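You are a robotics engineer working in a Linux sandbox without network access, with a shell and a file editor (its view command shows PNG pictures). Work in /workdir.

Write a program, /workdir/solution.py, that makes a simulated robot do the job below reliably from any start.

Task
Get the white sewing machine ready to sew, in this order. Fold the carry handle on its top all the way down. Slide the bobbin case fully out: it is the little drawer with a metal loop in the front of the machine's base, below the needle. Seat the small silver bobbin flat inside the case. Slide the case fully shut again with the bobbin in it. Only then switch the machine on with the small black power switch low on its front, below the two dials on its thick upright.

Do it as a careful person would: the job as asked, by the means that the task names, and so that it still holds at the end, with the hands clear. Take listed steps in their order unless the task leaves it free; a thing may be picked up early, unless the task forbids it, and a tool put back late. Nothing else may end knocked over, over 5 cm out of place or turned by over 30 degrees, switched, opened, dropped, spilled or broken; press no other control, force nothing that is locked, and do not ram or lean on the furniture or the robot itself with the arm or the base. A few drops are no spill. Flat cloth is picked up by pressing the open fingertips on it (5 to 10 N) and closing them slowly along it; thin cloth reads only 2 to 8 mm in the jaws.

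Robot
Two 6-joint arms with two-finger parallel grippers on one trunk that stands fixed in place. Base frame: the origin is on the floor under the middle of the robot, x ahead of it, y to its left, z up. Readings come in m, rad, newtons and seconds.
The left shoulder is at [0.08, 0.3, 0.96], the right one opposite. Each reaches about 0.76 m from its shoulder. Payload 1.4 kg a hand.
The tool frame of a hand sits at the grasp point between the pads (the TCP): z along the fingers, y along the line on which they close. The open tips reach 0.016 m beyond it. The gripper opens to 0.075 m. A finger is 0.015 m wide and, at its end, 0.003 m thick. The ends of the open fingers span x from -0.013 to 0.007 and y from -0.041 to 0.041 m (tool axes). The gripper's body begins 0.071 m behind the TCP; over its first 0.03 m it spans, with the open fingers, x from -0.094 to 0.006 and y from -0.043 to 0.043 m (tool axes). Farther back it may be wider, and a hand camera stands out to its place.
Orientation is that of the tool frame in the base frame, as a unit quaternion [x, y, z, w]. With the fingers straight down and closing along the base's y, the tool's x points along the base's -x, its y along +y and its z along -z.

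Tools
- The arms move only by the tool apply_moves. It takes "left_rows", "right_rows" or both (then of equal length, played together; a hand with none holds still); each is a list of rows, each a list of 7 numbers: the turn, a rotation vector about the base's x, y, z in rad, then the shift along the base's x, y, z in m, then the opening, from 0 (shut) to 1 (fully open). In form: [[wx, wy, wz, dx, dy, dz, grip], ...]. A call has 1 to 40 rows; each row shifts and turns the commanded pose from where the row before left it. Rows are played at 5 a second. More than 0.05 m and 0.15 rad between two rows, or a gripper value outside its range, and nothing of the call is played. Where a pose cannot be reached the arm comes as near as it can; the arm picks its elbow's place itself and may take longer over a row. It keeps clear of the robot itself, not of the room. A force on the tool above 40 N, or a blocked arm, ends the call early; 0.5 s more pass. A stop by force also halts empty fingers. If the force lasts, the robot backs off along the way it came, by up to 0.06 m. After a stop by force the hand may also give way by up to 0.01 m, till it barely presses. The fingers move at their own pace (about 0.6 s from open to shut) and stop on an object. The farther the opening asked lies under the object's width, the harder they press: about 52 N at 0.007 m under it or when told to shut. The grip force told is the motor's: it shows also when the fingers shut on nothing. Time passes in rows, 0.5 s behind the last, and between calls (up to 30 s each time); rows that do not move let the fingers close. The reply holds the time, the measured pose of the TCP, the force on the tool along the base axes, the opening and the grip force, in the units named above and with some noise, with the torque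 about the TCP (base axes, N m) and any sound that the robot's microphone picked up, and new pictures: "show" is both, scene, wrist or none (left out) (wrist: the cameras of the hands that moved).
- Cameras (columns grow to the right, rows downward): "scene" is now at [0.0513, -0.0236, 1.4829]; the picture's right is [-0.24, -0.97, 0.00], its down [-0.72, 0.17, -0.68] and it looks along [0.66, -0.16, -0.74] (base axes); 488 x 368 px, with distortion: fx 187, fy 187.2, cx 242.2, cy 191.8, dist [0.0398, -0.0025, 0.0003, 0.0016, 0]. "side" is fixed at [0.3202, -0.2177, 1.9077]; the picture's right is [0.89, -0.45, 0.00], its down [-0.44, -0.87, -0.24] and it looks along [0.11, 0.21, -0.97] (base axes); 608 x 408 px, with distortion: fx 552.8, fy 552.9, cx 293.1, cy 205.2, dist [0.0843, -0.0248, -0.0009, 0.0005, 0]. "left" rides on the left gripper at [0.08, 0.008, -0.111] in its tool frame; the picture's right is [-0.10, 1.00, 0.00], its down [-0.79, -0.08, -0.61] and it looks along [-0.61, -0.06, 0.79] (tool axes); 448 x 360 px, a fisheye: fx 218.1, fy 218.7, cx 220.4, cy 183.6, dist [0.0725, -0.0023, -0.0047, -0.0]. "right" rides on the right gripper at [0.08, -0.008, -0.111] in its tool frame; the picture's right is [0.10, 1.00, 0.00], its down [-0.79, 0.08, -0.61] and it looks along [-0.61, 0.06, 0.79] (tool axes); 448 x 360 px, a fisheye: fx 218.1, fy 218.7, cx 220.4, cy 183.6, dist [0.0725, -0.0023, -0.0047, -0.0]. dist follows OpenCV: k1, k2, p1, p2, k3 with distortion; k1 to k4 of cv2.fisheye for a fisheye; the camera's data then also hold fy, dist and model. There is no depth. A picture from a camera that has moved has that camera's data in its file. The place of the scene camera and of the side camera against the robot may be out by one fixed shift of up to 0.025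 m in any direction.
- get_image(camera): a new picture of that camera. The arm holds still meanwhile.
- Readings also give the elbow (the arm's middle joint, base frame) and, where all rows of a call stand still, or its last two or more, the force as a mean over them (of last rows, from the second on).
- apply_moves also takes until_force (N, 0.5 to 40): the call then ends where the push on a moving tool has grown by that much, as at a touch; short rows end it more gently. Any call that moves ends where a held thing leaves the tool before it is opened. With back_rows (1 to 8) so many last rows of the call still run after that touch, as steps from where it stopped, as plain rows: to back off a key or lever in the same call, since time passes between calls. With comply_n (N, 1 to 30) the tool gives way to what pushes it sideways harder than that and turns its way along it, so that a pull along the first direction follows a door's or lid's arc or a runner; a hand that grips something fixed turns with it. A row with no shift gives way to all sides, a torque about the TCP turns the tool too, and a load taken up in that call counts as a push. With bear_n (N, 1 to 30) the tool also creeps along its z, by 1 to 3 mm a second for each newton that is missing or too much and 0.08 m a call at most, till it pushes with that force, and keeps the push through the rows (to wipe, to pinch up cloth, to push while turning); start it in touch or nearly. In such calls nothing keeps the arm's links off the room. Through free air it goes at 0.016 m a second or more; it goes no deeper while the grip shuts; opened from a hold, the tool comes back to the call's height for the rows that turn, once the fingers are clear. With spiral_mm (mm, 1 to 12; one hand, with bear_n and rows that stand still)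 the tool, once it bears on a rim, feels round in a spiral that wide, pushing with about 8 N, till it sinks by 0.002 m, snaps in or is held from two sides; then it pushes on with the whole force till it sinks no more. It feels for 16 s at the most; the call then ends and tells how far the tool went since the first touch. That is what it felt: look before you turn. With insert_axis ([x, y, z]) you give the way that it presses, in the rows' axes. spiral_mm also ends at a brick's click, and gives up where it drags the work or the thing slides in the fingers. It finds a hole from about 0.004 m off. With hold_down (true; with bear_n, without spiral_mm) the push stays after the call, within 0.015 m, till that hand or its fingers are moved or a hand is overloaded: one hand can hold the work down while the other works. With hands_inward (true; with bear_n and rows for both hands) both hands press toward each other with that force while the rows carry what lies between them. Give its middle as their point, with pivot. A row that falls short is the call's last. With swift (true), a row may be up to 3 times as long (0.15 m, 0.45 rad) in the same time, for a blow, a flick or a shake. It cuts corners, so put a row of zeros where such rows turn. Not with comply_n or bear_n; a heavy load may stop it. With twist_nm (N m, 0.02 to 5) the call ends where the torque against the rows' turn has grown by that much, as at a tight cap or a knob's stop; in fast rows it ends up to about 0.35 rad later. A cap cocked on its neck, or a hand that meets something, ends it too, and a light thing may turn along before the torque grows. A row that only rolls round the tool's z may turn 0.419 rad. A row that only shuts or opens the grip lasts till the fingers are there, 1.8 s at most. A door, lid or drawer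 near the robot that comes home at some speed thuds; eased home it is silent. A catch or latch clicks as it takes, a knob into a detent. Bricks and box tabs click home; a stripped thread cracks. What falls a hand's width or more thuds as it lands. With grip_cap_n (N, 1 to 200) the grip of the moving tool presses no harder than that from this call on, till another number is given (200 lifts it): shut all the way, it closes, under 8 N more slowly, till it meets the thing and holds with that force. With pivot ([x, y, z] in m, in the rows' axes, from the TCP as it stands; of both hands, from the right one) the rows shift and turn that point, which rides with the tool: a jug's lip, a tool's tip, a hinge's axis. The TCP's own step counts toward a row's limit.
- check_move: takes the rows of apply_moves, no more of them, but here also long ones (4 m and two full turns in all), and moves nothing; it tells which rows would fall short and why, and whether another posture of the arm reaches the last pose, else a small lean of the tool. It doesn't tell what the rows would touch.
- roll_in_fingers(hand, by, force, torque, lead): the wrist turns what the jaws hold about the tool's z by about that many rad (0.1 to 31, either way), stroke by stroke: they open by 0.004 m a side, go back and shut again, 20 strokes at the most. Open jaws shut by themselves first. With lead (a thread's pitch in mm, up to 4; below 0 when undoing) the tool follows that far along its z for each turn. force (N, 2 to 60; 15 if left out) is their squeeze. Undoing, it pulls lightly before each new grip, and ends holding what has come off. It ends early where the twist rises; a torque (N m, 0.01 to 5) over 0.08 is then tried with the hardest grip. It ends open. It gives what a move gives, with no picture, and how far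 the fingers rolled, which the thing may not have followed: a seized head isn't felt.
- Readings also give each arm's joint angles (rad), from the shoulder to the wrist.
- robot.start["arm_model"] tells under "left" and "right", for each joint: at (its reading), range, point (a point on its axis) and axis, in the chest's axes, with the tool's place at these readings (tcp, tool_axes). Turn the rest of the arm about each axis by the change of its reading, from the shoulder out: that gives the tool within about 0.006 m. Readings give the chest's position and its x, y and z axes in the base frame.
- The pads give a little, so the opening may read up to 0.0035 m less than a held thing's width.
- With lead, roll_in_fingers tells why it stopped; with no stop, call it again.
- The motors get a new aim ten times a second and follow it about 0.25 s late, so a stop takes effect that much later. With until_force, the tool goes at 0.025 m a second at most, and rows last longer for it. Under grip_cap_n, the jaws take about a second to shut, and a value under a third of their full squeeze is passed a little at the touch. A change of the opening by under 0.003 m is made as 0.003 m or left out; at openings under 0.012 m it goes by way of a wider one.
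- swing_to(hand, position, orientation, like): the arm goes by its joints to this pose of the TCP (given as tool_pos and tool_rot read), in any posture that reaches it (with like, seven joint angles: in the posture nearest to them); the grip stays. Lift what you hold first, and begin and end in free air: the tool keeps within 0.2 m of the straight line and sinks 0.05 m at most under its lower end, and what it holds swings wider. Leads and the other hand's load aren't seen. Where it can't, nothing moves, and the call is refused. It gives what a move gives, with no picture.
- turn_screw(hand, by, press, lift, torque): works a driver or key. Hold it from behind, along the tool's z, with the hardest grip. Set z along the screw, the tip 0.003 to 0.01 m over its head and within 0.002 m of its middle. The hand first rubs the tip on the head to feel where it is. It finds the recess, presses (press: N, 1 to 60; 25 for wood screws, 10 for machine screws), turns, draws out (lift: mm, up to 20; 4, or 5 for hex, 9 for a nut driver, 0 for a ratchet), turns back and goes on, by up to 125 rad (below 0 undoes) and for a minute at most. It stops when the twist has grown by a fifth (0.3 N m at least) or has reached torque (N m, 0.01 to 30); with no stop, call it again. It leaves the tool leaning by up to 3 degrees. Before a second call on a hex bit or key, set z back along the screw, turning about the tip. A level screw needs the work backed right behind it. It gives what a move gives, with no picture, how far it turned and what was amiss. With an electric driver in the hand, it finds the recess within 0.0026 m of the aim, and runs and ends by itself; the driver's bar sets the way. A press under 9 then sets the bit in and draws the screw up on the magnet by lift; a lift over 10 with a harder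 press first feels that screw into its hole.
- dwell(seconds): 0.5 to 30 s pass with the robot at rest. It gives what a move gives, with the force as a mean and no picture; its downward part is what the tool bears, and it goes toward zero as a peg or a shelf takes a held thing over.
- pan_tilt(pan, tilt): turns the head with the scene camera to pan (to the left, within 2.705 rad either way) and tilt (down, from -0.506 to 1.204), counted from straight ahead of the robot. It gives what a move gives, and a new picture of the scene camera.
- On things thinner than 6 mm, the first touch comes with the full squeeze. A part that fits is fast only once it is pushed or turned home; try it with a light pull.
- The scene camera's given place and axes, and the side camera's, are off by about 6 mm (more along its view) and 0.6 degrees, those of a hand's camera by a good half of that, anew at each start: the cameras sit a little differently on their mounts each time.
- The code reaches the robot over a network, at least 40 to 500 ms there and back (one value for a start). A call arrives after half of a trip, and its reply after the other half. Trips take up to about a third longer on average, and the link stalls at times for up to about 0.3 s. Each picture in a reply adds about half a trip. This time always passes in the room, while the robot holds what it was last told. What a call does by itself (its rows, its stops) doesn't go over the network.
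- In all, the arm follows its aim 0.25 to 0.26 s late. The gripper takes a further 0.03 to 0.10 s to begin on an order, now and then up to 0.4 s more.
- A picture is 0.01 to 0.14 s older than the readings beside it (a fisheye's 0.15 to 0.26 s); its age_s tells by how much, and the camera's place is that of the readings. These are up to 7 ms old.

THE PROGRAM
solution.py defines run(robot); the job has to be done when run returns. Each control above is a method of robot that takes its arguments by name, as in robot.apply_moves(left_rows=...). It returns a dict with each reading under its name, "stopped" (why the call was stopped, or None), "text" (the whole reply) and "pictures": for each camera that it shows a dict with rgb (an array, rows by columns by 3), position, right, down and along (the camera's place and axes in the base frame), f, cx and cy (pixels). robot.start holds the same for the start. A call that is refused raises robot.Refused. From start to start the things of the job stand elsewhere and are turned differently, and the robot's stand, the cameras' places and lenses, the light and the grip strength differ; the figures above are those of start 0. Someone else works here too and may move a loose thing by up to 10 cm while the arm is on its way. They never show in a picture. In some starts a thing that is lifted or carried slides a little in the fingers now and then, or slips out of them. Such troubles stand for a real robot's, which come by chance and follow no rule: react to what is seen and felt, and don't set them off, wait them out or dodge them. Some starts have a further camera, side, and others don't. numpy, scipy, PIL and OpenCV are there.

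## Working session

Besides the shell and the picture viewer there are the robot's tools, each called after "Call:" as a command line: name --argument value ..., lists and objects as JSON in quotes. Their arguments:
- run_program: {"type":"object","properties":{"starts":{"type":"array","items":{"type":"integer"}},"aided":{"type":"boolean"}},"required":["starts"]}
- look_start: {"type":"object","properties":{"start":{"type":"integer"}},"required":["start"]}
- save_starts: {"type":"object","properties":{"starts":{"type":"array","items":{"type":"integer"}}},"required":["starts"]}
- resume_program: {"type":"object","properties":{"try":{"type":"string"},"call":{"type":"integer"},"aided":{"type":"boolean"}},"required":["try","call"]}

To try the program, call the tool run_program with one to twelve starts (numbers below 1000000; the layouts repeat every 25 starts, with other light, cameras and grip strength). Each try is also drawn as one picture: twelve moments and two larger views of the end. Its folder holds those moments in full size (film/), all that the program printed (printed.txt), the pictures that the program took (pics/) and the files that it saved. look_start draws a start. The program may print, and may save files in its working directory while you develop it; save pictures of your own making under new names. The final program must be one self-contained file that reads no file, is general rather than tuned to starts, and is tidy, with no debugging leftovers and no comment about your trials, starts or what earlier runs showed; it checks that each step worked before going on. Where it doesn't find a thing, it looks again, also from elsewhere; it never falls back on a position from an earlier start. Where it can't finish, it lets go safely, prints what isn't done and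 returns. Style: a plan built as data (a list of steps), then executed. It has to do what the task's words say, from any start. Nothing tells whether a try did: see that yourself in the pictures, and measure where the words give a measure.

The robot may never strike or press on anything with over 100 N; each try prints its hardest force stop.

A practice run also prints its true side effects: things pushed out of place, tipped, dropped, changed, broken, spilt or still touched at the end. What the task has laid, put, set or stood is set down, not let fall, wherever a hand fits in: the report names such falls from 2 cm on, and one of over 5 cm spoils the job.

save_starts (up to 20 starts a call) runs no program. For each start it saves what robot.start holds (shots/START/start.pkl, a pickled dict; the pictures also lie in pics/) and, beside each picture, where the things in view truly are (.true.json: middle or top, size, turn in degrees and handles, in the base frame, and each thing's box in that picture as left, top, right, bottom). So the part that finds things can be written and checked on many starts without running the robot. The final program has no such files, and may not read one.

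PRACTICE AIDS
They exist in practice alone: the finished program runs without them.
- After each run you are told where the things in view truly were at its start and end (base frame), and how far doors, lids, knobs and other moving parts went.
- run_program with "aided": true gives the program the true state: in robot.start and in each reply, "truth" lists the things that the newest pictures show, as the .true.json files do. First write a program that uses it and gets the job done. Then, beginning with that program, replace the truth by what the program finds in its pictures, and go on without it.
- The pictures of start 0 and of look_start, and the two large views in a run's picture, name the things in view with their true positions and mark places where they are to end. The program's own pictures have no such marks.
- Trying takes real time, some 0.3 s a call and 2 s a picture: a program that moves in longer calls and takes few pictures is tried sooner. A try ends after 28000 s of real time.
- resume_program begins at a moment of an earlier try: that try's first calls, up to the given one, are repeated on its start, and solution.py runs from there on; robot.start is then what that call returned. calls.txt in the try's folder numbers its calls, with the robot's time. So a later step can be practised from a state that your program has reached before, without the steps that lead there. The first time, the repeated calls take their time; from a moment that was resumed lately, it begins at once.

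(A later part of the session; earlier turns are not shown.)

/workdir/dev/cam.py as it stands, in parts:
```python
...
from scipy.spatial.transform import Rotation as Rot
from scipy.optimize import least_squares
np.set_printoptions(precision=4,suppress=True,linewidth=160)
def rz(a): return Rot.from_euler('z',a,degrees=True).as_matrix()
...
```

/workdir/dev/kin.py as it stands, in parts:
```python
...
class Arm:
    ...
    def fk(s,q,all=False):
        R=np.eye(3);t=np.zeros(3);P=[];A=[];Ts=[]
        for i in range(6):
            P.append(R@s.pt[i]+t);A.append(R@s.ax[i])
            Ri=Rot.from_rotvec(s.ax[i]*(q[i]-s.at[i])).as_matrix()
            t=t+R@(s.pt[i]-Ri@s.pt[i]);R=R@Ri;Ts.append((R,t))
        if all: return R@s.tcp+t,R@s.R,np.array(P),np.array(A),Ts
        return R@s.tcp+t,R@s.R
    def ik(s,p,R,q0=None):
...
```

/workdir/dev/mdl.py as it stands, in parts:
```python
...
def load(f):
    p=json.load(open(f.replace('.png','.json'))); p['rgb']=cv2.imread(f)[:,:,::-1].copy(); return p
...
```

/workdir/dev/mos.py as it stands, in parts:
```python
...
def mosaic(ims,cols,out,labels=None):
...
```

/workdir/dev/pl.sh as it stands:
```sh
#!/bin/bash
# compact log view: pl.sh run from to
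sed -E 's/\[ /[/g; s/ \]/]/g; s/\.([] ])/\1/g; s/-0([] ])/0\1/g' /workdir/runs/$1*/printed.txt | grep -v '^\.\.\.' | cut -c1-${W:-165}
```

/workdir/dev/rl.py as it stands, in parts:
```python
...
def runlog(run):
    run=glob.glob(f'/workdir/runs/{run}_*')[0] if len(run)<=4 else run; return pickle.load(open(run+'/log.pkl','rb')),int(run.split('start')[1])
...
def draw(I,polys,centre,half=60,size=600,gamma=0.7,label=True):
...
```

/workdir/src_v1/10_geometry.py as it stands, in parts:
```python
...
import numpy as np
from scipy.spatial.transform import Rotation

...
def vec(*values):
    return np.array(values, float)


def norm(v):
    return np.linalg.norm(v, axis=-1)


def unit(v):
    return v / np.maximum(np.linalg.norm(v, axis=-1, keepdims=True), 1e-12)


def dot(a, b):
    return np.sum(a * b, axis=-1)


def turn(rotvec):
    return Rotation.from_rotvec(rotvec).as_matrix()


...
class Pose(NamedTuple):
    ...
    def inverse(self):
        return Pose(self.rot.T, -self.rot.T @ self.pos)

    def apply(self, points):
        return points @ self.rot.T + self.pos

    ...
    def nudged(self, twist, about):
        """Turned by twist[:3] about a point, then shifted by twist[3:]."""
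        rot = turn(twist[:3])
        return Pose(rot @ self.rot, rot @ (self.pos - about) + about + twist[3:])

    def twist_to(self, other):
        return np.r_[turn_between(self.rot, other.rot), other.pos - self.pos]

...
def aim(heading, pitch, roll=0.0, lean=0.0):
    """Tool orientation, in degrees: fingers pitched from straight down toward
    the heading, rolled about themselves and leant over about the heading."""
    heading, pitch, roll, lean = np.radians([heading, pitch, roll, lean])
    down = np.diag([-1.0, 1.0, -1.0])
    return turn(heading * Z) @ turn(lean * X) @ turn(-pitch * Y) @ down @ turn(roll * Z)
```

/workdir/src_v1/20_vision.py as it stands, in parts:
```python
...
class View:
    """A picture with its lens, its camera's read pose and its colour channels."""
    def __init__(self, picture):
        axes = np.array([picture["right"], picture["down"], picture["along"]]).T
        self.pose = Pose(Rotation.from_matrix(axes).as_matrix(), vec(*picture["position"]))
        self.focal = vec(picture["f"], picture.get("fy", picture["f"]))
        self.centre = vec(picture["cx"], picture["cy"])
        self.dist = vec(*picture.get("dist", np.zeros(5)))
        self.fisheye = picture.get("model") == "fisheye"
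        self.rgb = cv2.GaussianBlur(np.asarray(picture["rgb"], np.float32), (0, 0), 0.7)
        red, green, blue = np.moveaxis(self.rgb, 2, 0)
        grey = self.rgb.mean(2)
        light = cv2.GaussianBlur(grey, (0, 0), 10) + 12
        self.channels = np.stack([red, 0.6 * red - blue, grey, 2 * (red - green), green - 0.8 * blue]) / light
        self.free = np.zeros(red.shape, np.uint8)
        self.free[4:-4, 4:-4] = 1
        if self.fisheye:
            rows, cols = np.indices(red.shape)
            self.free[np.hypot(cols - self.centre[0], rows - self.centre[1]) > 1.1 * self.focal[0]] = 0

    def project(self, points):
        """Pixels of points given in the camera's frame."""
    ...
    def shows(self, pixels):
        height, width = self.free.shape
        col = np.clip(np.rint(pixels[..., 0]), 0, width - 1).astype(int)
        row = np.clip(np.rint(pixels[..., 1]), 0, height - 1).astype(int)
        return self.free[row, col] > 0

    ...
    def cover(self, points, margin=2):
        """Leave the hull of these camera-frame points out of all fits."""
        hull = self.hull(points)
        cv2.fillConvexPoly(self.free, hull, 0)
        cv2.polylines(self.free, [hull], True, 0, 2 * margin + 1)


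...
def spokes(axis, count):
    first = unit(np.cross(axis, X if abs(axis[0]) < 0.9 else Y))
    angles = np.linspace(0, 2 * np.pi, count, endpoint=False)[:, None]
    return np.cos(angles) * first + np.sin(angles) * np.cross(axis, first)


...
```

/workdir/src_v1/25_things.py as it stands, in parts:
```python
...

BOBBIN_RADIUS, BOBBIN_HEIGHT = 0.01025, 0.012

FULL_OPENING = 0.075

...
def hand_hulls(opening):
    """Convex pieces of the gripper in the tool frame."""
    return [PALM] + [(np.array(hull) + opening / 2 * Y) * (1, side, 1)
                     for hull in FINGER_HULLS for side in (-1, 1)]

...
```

```bash
cd /workdir/dev; cat > jl.py <<'E'
from rl import *
import kin
def trace(run,hand):
    L,st=runlog(run); a=kin.Arm(hand,L[0][1]); cmd=None; out=[]
    for i,(tag,r) in enumerate(L):
        if tag=='start' or hand+'_tool_pos' not in r: continue
        n,k=tag; T=Pose(Rotation.from_quat(r[hand+'_tool_rot']).as_matrix(),vec(*r[hand+'_tool_pos']))
        if n=='swing_to' and k['hand']==hand: cmd=Pose(Rotation.from_quat(k['orientation']).as_matrix(),vec(*k['position']))
        if n=='apply_moves' and hand+'_rows' in k:
            for row in k[hand+'_rows']: cmd=cmd.nudged(np.array(row[:6]),cmd.pos)
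            q=np.array(r[hand+'_joint angles'])[a.idx]; p,R=a.fk(q); c=Pose(R,p).nudged(T.twist_to(cmd),p)
            qc,e,m=a.ik(c.pos,c.rot,q); out.append(dict(k=i+1,q=q,qc=qc,T=T,cmd=cmd,n=len(k[hand+'_rows']),t=r['time_s'],F=r[hand+'_contact_force']))
    return out
if __name__=='__main__':
    run,hand,a,b=sys.argv[1],sys.argv[2],int(sys.argv[3]),int(sys.argv[4]); T=trace('/workdir/runs/'+run,hand)
    for p,o in zip(T,T[1:]):
        if a<=o['k']<=b: print(o['k'],o['n'],'dz cmd %5.1f got %5.1f'%((o['cmd'].pos-p['cmd'].pos)[2]*1e3,(o['T'].pos-p['T'].pos)[2]*1e3),'dq',((o['q']-p['q'])*1e3).round().astype(int),'lag',((o['qc']-o['q'])*1e3).round().astype(int),o['F'])
E
python3 jl.py 012_start2 left 143 156; echo;  python3 jl.py 012_start2 left 97 127;echo; python3 jl.py 012_start16 left 46 55; echo; python3 jl.py 012_start16 left 97 124
```

```text
143 2 dz cmd -29.3 got -24.2 dq [  63  143 -115  -23   31   49] lag [ 3  9 -6 -8  2  5] [-3.3, 6.2, 0.3]
145 1 dz cmd  -1.3 got  -0.3 dq [  4  11 -16   0   5   5] lag [  4   6   4 -13   6   7] [-2.4, 4.0, 0.6]
146 1 dz cmd  -1.0 got   0.3 dq [ 1  0  0 -3  0  0] lag [  3   3  14 -18   7   5] [0.5, -0.1, 1.4]
147 1 dz cmd  -1.3 got  -2.8 dq [-1  0 12 -7  0  0] lag [  3   1  12 -12   9   5] [1.6, -2.2, 0.8]
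149 1 dz cmd  -8.2 got  -3.7 dq [ -4   3  12 -30   0   0] lag [  2   9  15 -14   7   0] [-0.1, -0.7, 3.4]
150 2 dz cmd -12.6 got -13.1 dq [ -3  23  21 -37   0  -4] lag [ -3  10  12 -11   2 -10] [0.6, -1.7, 0.7]
151 1 dz cmd  -7.7 got  -3.0 dq [ -6   7   2 -12   0 -15] lag [ -7  18  18 -23  -4  -8] [-1.5, -0.8, 3.1]
152 1 dz cmd  -4.7 got  -1.5 dq [-3  2  3 -5  0 -2] lag [ -7  24  20 -29 -11  -4] [-1.0, -1.0, 4.2]
153 1 dz cmd  -3.2 got  -9.5 dq [ -2  17  14 -25  -5   2] lag [ -6  14   8  -9 -13  -3] [-1.3, 0.5, 3.2]
154 1 dz cmd   6.3 got  -0.3 dq [-2  0 -1  9 -5  0] lag [-4  3  1 -2 -9 -1] [-3.8, 3.3, 0.9]
155 2 dz cmd   0.0 got   0.9 dq [-3  0 -4  5  7 -6] lag [ -1   1   6  -8 -18   2] [-2.1, 2.3, 0.7]
156 2 dz cmd   3.0 got   0.2 dq [-2  0 -2  0  3 -1] lag [-8  3 -3 10 30 -8] [-3.4, 1.5, -1.2]

97 2 dz cmd -45.3 got -44.7 dq [   2  114  117 -210  -27  -13] lag [-5  9  4 -4 -7 -9] [-0.2, -0.4, 2.1]
99 1 dz cmd -28.3 got -28.0 dq [   0   92   68 -157   -9   -3] lag [-2  9  6 -7 -7 -9] [-0.2, -1.1, 2.9]
100 1 dz cmd  -2.5 got  -2.4 dq [ 1 14  3 -5 -7 -4] lag [ -6   8   8 -11  -7 -14] [0.8, 0.1, 2.6]
102 1 dz cmd  -7.4 got  -7.5 dq [  0  26  18 -45   0   0] lag [ -6   7   8 -13  -7 -15] [0.2, 0.1, 1.3]
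103 1 dz cmd  -7.2 got  -7.0 dq [ -1  30  12 -46   0  -3] lag [ -6   8   9 -13  -7 -14] [-0.1, -0.8, 3.4]
104 1 dz cmd  -7.6 got  -7.5 dq [ -2  32  14 -43   0  -5] lag [ -6   9   9 -15  -6 -10] [-1.2, -1.0, 4.0]
106 2 dz cmd   0.0 got  -1.4 dq [-2  5  5 -9 -4 -6] lag [-4  7  3 -7 -2 -5] [1.2, -0.6, 1.7]
108 5 dz cmd  51.5 got  47.9 dq [   4 -185  -99  291    0    0] lag [-4 -6 -6  2 -2 -2] [0.3, 0.9, -3.6]
111 11 dz cmd  28.9 got  33.2 dq [ 481  635 -842  -15  215  281] lag [-3 11 -7  2  3 -7] [-5.2, 4.4, -1.1]
113 2 dz cmd -21.6 got -22.0 dq [ -40  189 -197    3   23  -27] lag [ -4  13 -12  -6   2 -11] [-5.7, 5.3, 0.6]
115 1 dz cmd  -1.9 got  -0.4 dq [ -2  12 -16 -16  -2 -11] lag [-5  9 -1 -5  0 -6] [-0.8, 0.0, 1.4]
116 1 dz cmd  -1.5 got  -0.3 dq [-1  2  0  4  0  0] lag [-4  5  9 -8  0 -2] [0.7, -1.0, 0.6]
117 1 dz cmd  -1.2 got  -3.6 dq [ 0  0 14 -5  2  2] lag [-3  3  4 -3 -2  1] [-3.5, 3.6, 0.2]
118 1 dz cmd   2.4 got   0.2 dq [ 1  0  0  0 -2  2] lag [-3 -2  3 -2 -1  3] [-0.7, 0.9, -0.3]
120 1 dz cmd  -7.8 got  -0.1 dq [ -3   0   0 -12   0   0] lag [ -5   8  18 -18  -4  -2] [-0.2, -1.2, 3.5]
121 2 dz cmd -15.4 got -15.7 dq [ -5  24  26 -41  -4  -4] lag [ -3   9  16 -18  -4  -6] [2.2, -3.0, 2.0]
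123 1 dz cmd  -5.8 got  -7.1 dq [ -2   3  27 -38   0  -7] lag [-1 12  5 -7 -3 -4] [0.9, -0.4, 0.5]
124 1 dz cmd  -4.6 got  -0.6 dq [2 2 0 0 0 2] lag [-2 26 -2 -9 -6 -5] [-1.4, 1.4, 4.2]
125 1 dz cmd  -4.0 got  -0.1 dq [  0   5 -11   9   0  -2] lag [ -1  32   4 -22  -5  -3] [-3.5, 3.2, 5.1]
126 1 dz cmd  -3.9 got  -0.4 dq [ 1  2  0 -2  2  2] lag [ -2  38   9 -32  -6  -2] [-5.4, 5.0, 8.1]
127 1 dz cmd  -3.5 got  -1.0 dq [-1  4 -2 -7  0 -2] lag [ -2  40  15 -37 -10  -1] [-3.6, 4.5, 7.6]

47 1 dz cmd  -0.6 got   0.0 dq [-12  19 -26   0 -23  -7] lag [-3  8 -8  0 -3 -3] [-3.6, 1.1, -1.5]
48 1 dz cmd  -0.6 got  -0.5 dq [ 0  2  0 -2  0  0] lag [ 1  2  1 -2  5  2] [0.9, -1.1, 1.5]
49 1 dz cmd  -0.1 got  -0.4 dq [ 4  0  5 -2 14  4] lag [ 1 -4  6  0  0  2] [1.7, -1.8, 0.6]
51 1 dz cmd  -8.4 got  -4.4 dq [ -6   7  16 -31  -1  -2] lag [-1  8  6 -4 -6 -1] [0.5, -1.4, 2.7]
52 2 dz cmd -12.5 got -14.0 dq [ -3  31  19 -42 -11  -3] lag [-4  8  1 -3 -4 -4] [-1.5, 0.6, 2.0]
53 1 dz cmd  -6.9 got  -1.8 dq [ -5   9   0 -10  -2  -9] lag [ -6  21  12 -32  -4  -6] [-3.1, 0.4, 4.9]
54 2 dz cmd   0.0 got   2.1 dq [  1 -12   9  -4  16  33] lag [ -8  31   4 -27 -18 -38] [-6.5, 0.4, 9.3]
55 2 dz cmd   9.0 got   0.6 dq [ 6 -2  0  0  4 23] lag [  5   2   2  -8 -34 -13] [0.9, 0.0, 2.4]

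97 2 dz cmd -52.4 got -48.6 dq [  -5  117  115 -238  -20   -9] lag [ -4  16   1  -8 -11  -6] [0.7, 0.0, 3.4]
98 1 dz cmd  -3.5 got  -4.3 dq [ -4  16   5 -12 -13  -7] lag [-5 17 -4 -1 -9 -5] [0.6, -1.4, 2.7]
100 1 dz cmd -24.8 got -25.8 dq [  19   78   51 -134   14   28] lag [ 0  2  6 -6  3  0] [0.7, 1.2, 1.1]
102 1 dz cmd  -8.3 got  -8.8 dq [  2  33  14 -46   0   2] lag [ 1 -2  9 -8  4 -2] [0.5, 1.0, 1.8]
103 1 dz cmd  -7.8 got  -7.3 dq [  0  18  24 -50   0   0] lag [ 2  9 -1  0  5 -3] [-0.7, 1.0, 1.9]
104 1 dz cmd  -8.8 got  -5.0 dq [ 11  24  -2 -14  11   5] lag [ -2  26   1 -23  -3  -4] [-3.3, 1.9, 6.8]
105 1 dz cmd  -3.8 got  -0.2 dq [-2  2  0  0  0  0] lag [ -6  41   6 -48 -13  -7] [-6.2, 0.7, 14.4]
107 2 dz cmd   0.0 got  -0.2 dq [ 2  7 -9  7  1  0] lag [ -8  35  12 -50 -14  -5] [-3.6, 1.0, 13.1]
109 5 dz cmd  58.9 got  46.0 dq [   0 -162  -73  239    0    0] lag [  1  -3 -16  14   1  -2] [-0.4, 0.7, -1.6]
113 10 dz cmd  27.1 got  29.7 dq [ 513   96 -206  -63  177    9] lag [-10   3  -8  -5 -10 -12] [-0.6, -0.1, -0.3]
115 2 dz cmd  -9.6 got  -7.8 dq [ -77  162 -152  -26  -23  -70] lag [ -1  12 -12  -7  -3  -3] [-3.8, 3.6, 0.8]
117 1 dz cmd  -0.4 got  -0.7 dq [  0  16 -17  -6  -5   1] lag [ -1   8 -10  -3  -4  -4] [-2.2, 0.3, 1.3]
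119 1 dz cmd  -8.8 got  -4.4 dq [ -2  12   7 -36   0  -1] lag [-5 13  0  2 -7 -6] [0.1, -0.1, 2.1]
120 2 dz cmd -13.2 got -13.5 dq [ -7  26  24 -28  -4  -7] lag [-7  9  5 -4 -9 -7] [0.1, -1.1, 2.5]
122 1 dz cmd  -6.0 got  -6.2 dq [ -2  16   9 -23  -1  -2] lag [ -5   5  12 -12  -6  -6] [0.6, 0.9, 1.7]
123 1 dz cmd  -5.8 got  -6.0 dq [  0  10  18 -33   1   2] lag [ -5   4  12 -11  -5  -5] [-0.1, -0.6, 2.5]
```

```bash
cd /workdir/dev; cat >> rl.py <<'E'
def sights(run):
    run=glob.glob(f'/workdir/runs/{run}*')[0]; L=pickle.load(open(run+'/log.pkl','rb')); S=pickle.load(open(run+'/sights.pkl','rb')); st=int(run.split('start')[1])
    for s in S:
        r=L[s['k']-1][1]; s['pic']=r['pictures'][s['hand']]; v=View(s['pic']); s['camera']=Pose(*s['camera']); s['tool']=Pose(*s['tool']); s['mount']=Pose(*s['mount'])
        for h in hand_hulls(s['w']): v.cover(s['mount'].inverse().apply(h))
        s.update(view=v,start=st,cam=s['hand'],reply=r)
        T={}
        for _,q in L[:s['k']]: T.update({t['name']:t for t in q.get('truth') or []})
        s['T']=T
        if 'bobbin' in T:
            m=T['sewing machine']; M=Pose(turn(np.radians(m['yaw'])*Z),vec(*m['centre'][:2],0.77)); s['bobbin']=M.inverse().apply(vec(*T['bobbin']['centre'])); s['tilt']=T['bobbin']['tilt']
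    return S
E
cat > t17.py <<'E'
from rl import *
ims=[]
for run,ks in(('012_start2',(148,101,105,107,109,112,122,128,130,135,138)),('012_start16',(141,106,108,110,114,121,124,126,131))):
  S=sights(run); print([s['k'] for s in S if s['hand']=='left'])
  for I in S:
    if I['k'] in ks:
        c=I['bobbin'] if I['k'] not in(148,141) else vec(-.135,-.135,.043)
        ims.append(draw(I,[],c,half=42 if I['k'] not in(148,141) else 65,size=310))
mosaic(ims,5,'a.png')
E
python3 t17.py
```

```text
[39, 42, 44, 48, 54, 56, 58, 60, 62, 64, 66, 68, 70, 72, 74, 76, 81, 85, 96, 98, 101, 105, 107, 109, 112, 114, 119, 122, 128, 130, 135, 138, 142, 144, 148, 157, 159, 161, 163, 165, 167, 169, 171, 173, 175, 177, 182]
[41, 44, 46, 50, 56, 58, 60, 62, 64, 66, 68, 70, 72, 74, 76, 78, 80, 85, 89, 96, 99, 101, 106, 108, 110, 114, 116, 118, 121, 124, 126, 131, 134, 138, 140, 143, 149, 151, 153, 155, 157, 159, 161, 163, 165, 167, 169, 171, 173, 178]
```

View /workdir/dev/a.png

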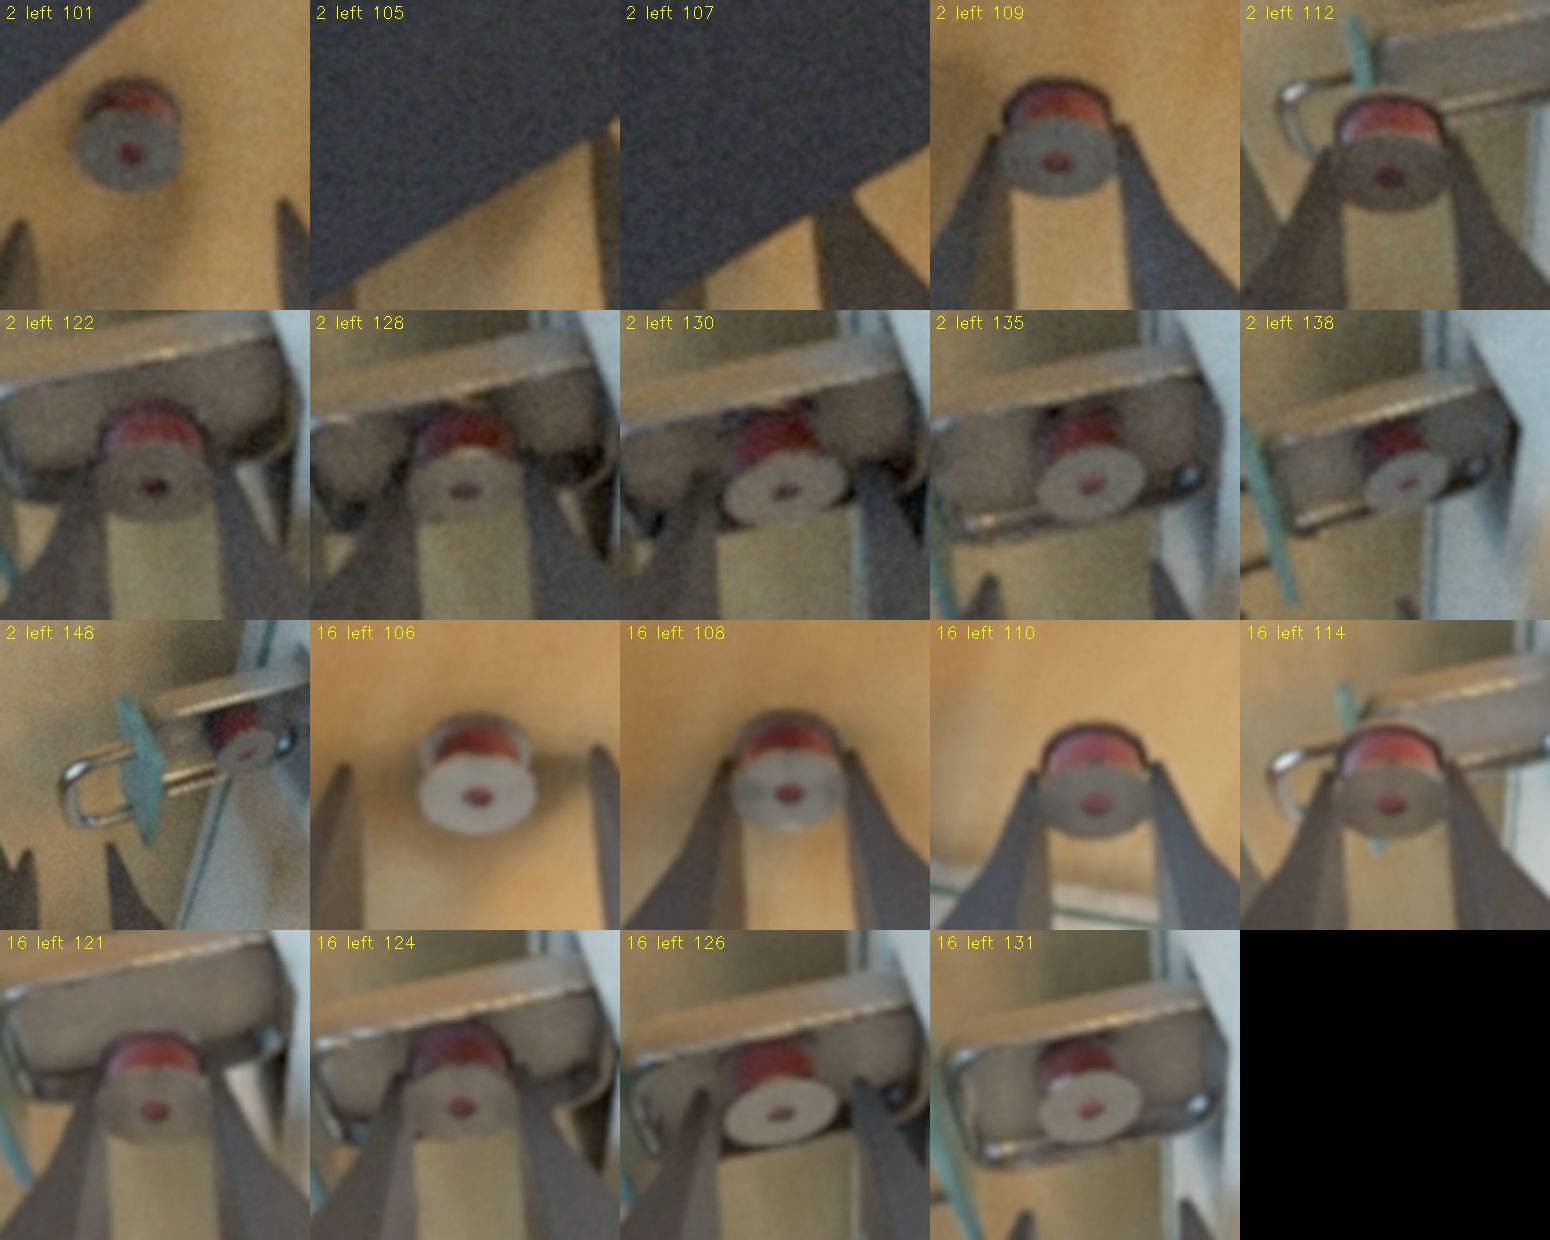

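```bash
cd /workdir
python3 - <<'E'
p='src/27_find.py'; s=open(p).read()
s+='''

class Bobbin(NamedTuple):
    middle: np.ndarray
    axis: np.ndarray
    likeness: float = 0.0


def bobbin_layers(origin, rays, bobbin, softness):
    """How far each ray is covered by the near flange, its hole, the thread and the far flange."""
    start = origin - bobbin.middle
    axis = bobbin.axis * np.copysign(1, start @ bobbin.axis)
    height, climb = start @ axis, rays @ axis + 1e-9
    start, rays = start - height * axis, rays - climb[..., None] * axis
    nearest = -(rays @ start) / (dot(rays, rays) + 1e-12)

    def cover(low, high, radius):
        distance = np.clip(nearest, *np.sort([(low - height) / climb, (high - height) / climb], axis=0))
        return np.clip((radius - norm(start + distance[..., None] * rays)) / softness + 0.5, 0, 1)

    top, inner = BOBBIN_HEIGHT / 2, BOBBIN_HEIGHT / 2 - BOBBIN_FLANGE
    near, hole = cover(inner, top, BOBBIN_RADIUS), cover(top, top, BOBBIN_HOLE)
    thread = cover(-inner, inner, BOBBIN_THREAD) * (1 - near)
    far = cover(-top, -inner, BOBBIN_RADIUS) * (1 - near - thread)
    return np.stack([near - hole, hole, thread, far], -1)


def fit_bobbin(sight, guess, shift_leeway, tilt_leeway):
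    """The pose near the guess at which a drawn bobbin explains the picture best.

    Its likeness, from 0 to 1, tells how much of the red there its thread accounts for."""
    view, camera = sight.view, sight.camera
    local = camera.inverse().apply(guess.middle)
    pixel_size = norm(local) / view.focal[0]
    reach = int(0.018 / pixel_size)
    offsets = np.stack(np.meshgrid(*[np.arange(-reach, reach + 1)] * 2), -1)
    pixels = np.rint(view.project(local)).astype(int) + offsets
    used = view.shows(pixels) & (norm(offsets) <= reach)
    if used.mean() < 0.3:
        return guess._replace(likeness=0.0)
    rays = (view.rays(pixels) @ camera.rot.T).reshape(*used.shape, 3)
    shades = view.shades[pixels[used][:, 1], pixels[used][:, 0]]
    backdrop = np.c_[np.ones(used.sum()), offsets[used] / reach]
    tilts = spokes(guess.axis, 4)[:2] * tilt_leeway

    def posed(change):
        return Bobbin(guess.middle + change[:3] * shift_leeway, unit(guess.axis + change[3:] @ tilts))

    def explain(change):
        layers = cv2.GaussianBlur(bobbin_layers(camera.pos, rays, posed(change), pixel_size), (0, 0), 1.1)
        basis = np.c_[layers[used], backdrop]
        colours = np.linalg.solve(basis.T @ basis + 1e-3 * np.eye(7), basis.T @ shades)
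        return shades - basis @ colours, colours

    def misfit(change, scale):
        return np.r_[(explain(change)[0] / scale).ravel(), change]

    change = np.zeros(5)
    for _ in range(2):
        scale = 5 * (explain(change)[0].std(0) + 0.01)
        change = least_squares(misfit, change, args=(scale,), diff_step=None, max_nfev=12).x
    left, colours = explain(change)
    likeness = 1 - left[:, 0].var() / shades[:, 0].var() if colours[2, 0] > 0.2 else 0.0
    return posed(change)._replace(likeness=likeness)
'''
open(p,'w').write(s)
p='src/25_things.py'; s=open(p).read()
s=s.replace("BOBBIN_RADIUS, BOBBIN_HEIGHT = 0.01025, 0.012\n","BOBBIN_RADIUS, BOBBIN_HEIGHT = 0.01025, 0.012\nBOBBIN_FLANGE, BOBBIN_THREAD, BOBBIN_HOLE = 0.0012, 0.008, 0.0028\n")
open(p,'w').write(s)
p='src/20_vision.py'; s=open(p).read()
s=s.replace('''        self.free = np.zeros(red.shape, np.uint8)
''','''        # redness beyond that of wood, yellowness and lightness, all but free of shadow and glare
        self.shades = np.log(self.rgb + 10) @ np.array([[1, -1.5, 0.5], [0, 1, -1], [0, 1, 0]]).T
        self.free = np.zeros(red.shape, np.uint8)
''')
open(p,'w').write(s)
p='src/10_geometry.py'; s=open(p).read()
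s=s.replace("from scipy.spatial","from scipy.optimize import least_squares\nfrom scipy.spatial")
open(p,'w').write(s)
E
cd dev; cat > t18.py <<'E'
from rl import *
import time,collections
Sg=collections.namedtuple('Sg','view camera')
rng=np.random.default_rng(0)
for run,a,b in(('012_start2',85,148),('012_start16',89,143)):
  for I in sights(run):
    if a<=I['k']<=b:
        inhand=0.019<I['w']<0.0203 and I['tilt']>0 or (I['bobbin'][2]>0.045)
        ax=Z if not inhand else I['tool'].rot@(aim(0,15).T@Z)
        g=Bobbin(I['bobbin']+rng.normal(size=3)*0.002,ax); t=time.time()
        f=fit_bobbin(Sg(I['view'],I['camera']),g,vec(.01,.01,.01),0.2); e=f.middle-I['bobbin']; ray=unit(I['bobbin']-I['camera'].pos)
        print(I['start'],I['k'],'hand' if inhand else '    ',(I['bobbin']*1000).round(),'err',(e*1000).round(1),'ray %.1f'%(e@ray*1000),'tilt %.0f/%d'%(np.degrees(np.arccos(abs(f.axis[2]))),I['tilt']),'like %.2f'%f.likeness,'%.2fs'%(time.time()-t),'dist %.0f'%(norm(I['bobbin']-I['camera'].pos)*1000))
E
python3 t18.py
```

```text
2 85      [-441.  -71.    6.] err [ 0.3 -0.3  1.3] ray -1.3 tilt 0/0 like 0.00 0.00s dist 235
2 96      [-441.  -71.    6.] err [-0.  -5.7 -4.7] ray 3.9 tilt 3/0 like 0.93 0.12s dist 218
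2 98      [-441.  -71.    6.] err [-1.  -4.2 -5.2] ray 3.5 tilt 1/0 like 0.95 0.14s dist 181
2 101      [-441.  -71.    6.] err [-0.5 -4.9 -5.2] ray 3.2 tilt 3/0 like 0.90 0.19s dist 159
2 105      [-441.  -71.    6.] err [-41.5  -3.2  31.8] ray -52.2 tilt 29/0 like 0.00 0.22s dist 143
2 107 hand [-442.  -67.    6.] err [-10.6  -8.5  12.6] ray -16.9 tilt 3/1 like 0.00 0.16s dist 142
2 109 hand [-445.  -69.   53.] err [ 0.5 -5.5 -2.3] ray 1.5 tilt 21/1 like 0.00 0.20s dist 142
2 112 hand [-186. -136.   91.] err [ 6.8 -0.9 -5. ] ray 8.5 tilt 17/13 like 0.91 0.21s dist 142
2 114 hand [-142. -114.   69.] err [ 7.  -0.1 -5.2] ray 8.7 tilt 18/14 like 0.95 0.15s dist 142
2 119 hand [-139. -112.   64.] err [ 3.1  0.2 -2.2] ray 3.8 tilt 16/14 like 0.94 0.18s dist 143
2 122 hand [-139. -107.   49.] err [ 3.2 -0.2 -2.9] ray 4.2 tilt 17/14 like 0.94 0.18s dist 142
2 128 hand [-136. -107.   41.] err [ 5.5 -0.  -4.6] ray 7.1 tilt 10/10 like 0.95 0.19s dist 142
2 130      [-136. -106.   39.] err [ 4.4  0.7 -3.4] ray 5.5 tilt 4/0 like 0.95 0.19s dist 142
2 135      [-136. -106.   39.] err [ 6.3 -0.1 -1.8] ray 5.9 tilt 15/0 like 0.00 0.13s dist 160
2 138      [-136. -106.   39.] err [ 7.3  2.3 -7. ] ray 10.3 tilt 2/0 like 0.92 0.11s dist 197
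2 142      [-136. -106.   39.] err [ 7.   2.  -6.1] ray 9.4 tilt 3/0 like 0.93 0.13s dist 198
2 144      [-136. -106.   39.] err [11.5  6.4 -9. ] ray 15.9 tilt 1/0 like 0.92 0.12s dist 170
2 148      [-136. -106.   39.] err [ 7.1  4.7 -5.2] ray 9.9 tilt 5/0 like 0.94 0.15s dist 168
16 89      [-291.  -40.    6.] err [-1.8 -4.   5.3] ray -6.8 tilt 2/0 like 0.00 0.07s dist 256
16 96      [-291.  -40.    6.] err [-2.5 -2.3  4.4] ray -5.4 tilt 2/0 like 0.94 0.07s dist 233
16 99      [-291.  -40.    6.] err [-1.  -0.1  0.6] ray -1.1 tilt 1/0 like 0.97 0.11s dist 186
16 101      [-291.  -40.    6.] err [-2.   1.   0.9] ray -1.7 tilt 2/0 like 0.94 0.13s dist 168
16 106      [-291.  -40.    6.] err [ 5.7  4.4 -3.9] ray 7.7 tilt 10/0 like 0.00 0.13s dist 155
16 108      [-291.  -40.    6.] err [-2.   1.4  0.3] ray -1.2 tilt 4/0 like 0.97 0.17s dist 154
16 110 hand [-294.  -42.   51.] err [ 0.4  2.1 -0.1] ray 0.9 tilt 1/0 like 0.97 0.16s dist 156
16 114 hand [-189. -135.   81.] err [-1.4 -1.2  0.9] ray -1.7 tilt 13/13 like 0.90 0.11s dist 148
16 116 hand [-145. -111.   74.] err [ 8.5  0.2 -5.6] ray 10.2 tilt 19/14 like 0.96 0.18s dist 148
16 118 hand [-139. -112.   73.] err [ 2.4 -0.5 -2.2] ray 3.1 tilt 17/14 like 0.96 0.18s dist 148
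16 121 hand [-140. -109.   55.] err [ 4.7 -0.6 -3.1] ray 5.6 tilt 16/14 like 0.96 0.16s dist 148
16 124 hand [-139. -108.   43.] err [-30.3  -3.6  25.5] ray -39.5 tilt 20/14 like 0.00 0.18s dist 149
16 126      [-139. -109.   39.] err [10.4  0.6 -6.7] ray 12.4 tilt 5/0 like 0.98 0.18s dist 151
16 131      [-139. -109.   39.] err [ 3.9 -0.  -3.8] ray 5.4 tilt 2/0 like 0.92 0.13s dist 170
16 134      [-139. -109.   39.] err [ 9.   2.3 -7.3] ray 11.8 tilt 3/0 like 0.96 0.10s dist 202
16 138      [-139. -109.   39.] err [ 8.4  2.1 -6.5] ray 10.9 tilt 3/0 like 0.96 0.09s dist 202
16 140      [-139. -109.   39.] err [ 8.7  4.2 -6. ] ray 11.4 tilt 4/0 like 0.96 0.12s dist 173
16 143      [-139. -109.   39.] err [10.4  5.7 -7.3] ray 13.9 tilt 4/0 like 0.96 0.12s dist 172
```

```bash
cd /workdir && ls && ls src dev runs && wc -l src/*.py
```

```text
__pycache__
dev
pics
runs
shots
solution.py
src
src_v1
start0
dev:
a.png
b.png
ba2.py
cam.py
col.py
dbg.py
head.py
j1.py
j2.py
jl.py
kin.py
m_scene.png
m_side.png
mdl.py
mk.sh
mos.py
mosaic.py
p1.pkl
p2.pkl
par.py
pl.sh
rl.py
s0.png
s1.png
survey.py
survey2.py
t1.py
t10.py
t11.py
t12.py
t13.py
t14.py
t15.py
t16.py
t17.py
t18.py
t2.py
t3.py
t4.py
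t5.py
t6.py
t7.py
t8.py
t9.py
v008.pkl
v009.pkl
x1.py
x2.py
x3.py
x4.py
x5.py
x6.py
x7.py
z.py

runs:
003_start0
004_start1
005_start2
006_start3
007_start14
008_start21
009_start21
010_start16
011_start16
011_start2
012_start16
012_start2

src:
10_geometry.py
20_vision.py
25_things.py
27_find.py
30_hand.py
40_steps.py
50_plan.py
   72 src/10_geometry.py
  264 src/20_vision.py
  137 src/25_things.py
  137 src/27_find.py
  219 src/30_hand.py
  280 src/40_steps.py
   42 src/50_plan.py
 1151 total
```

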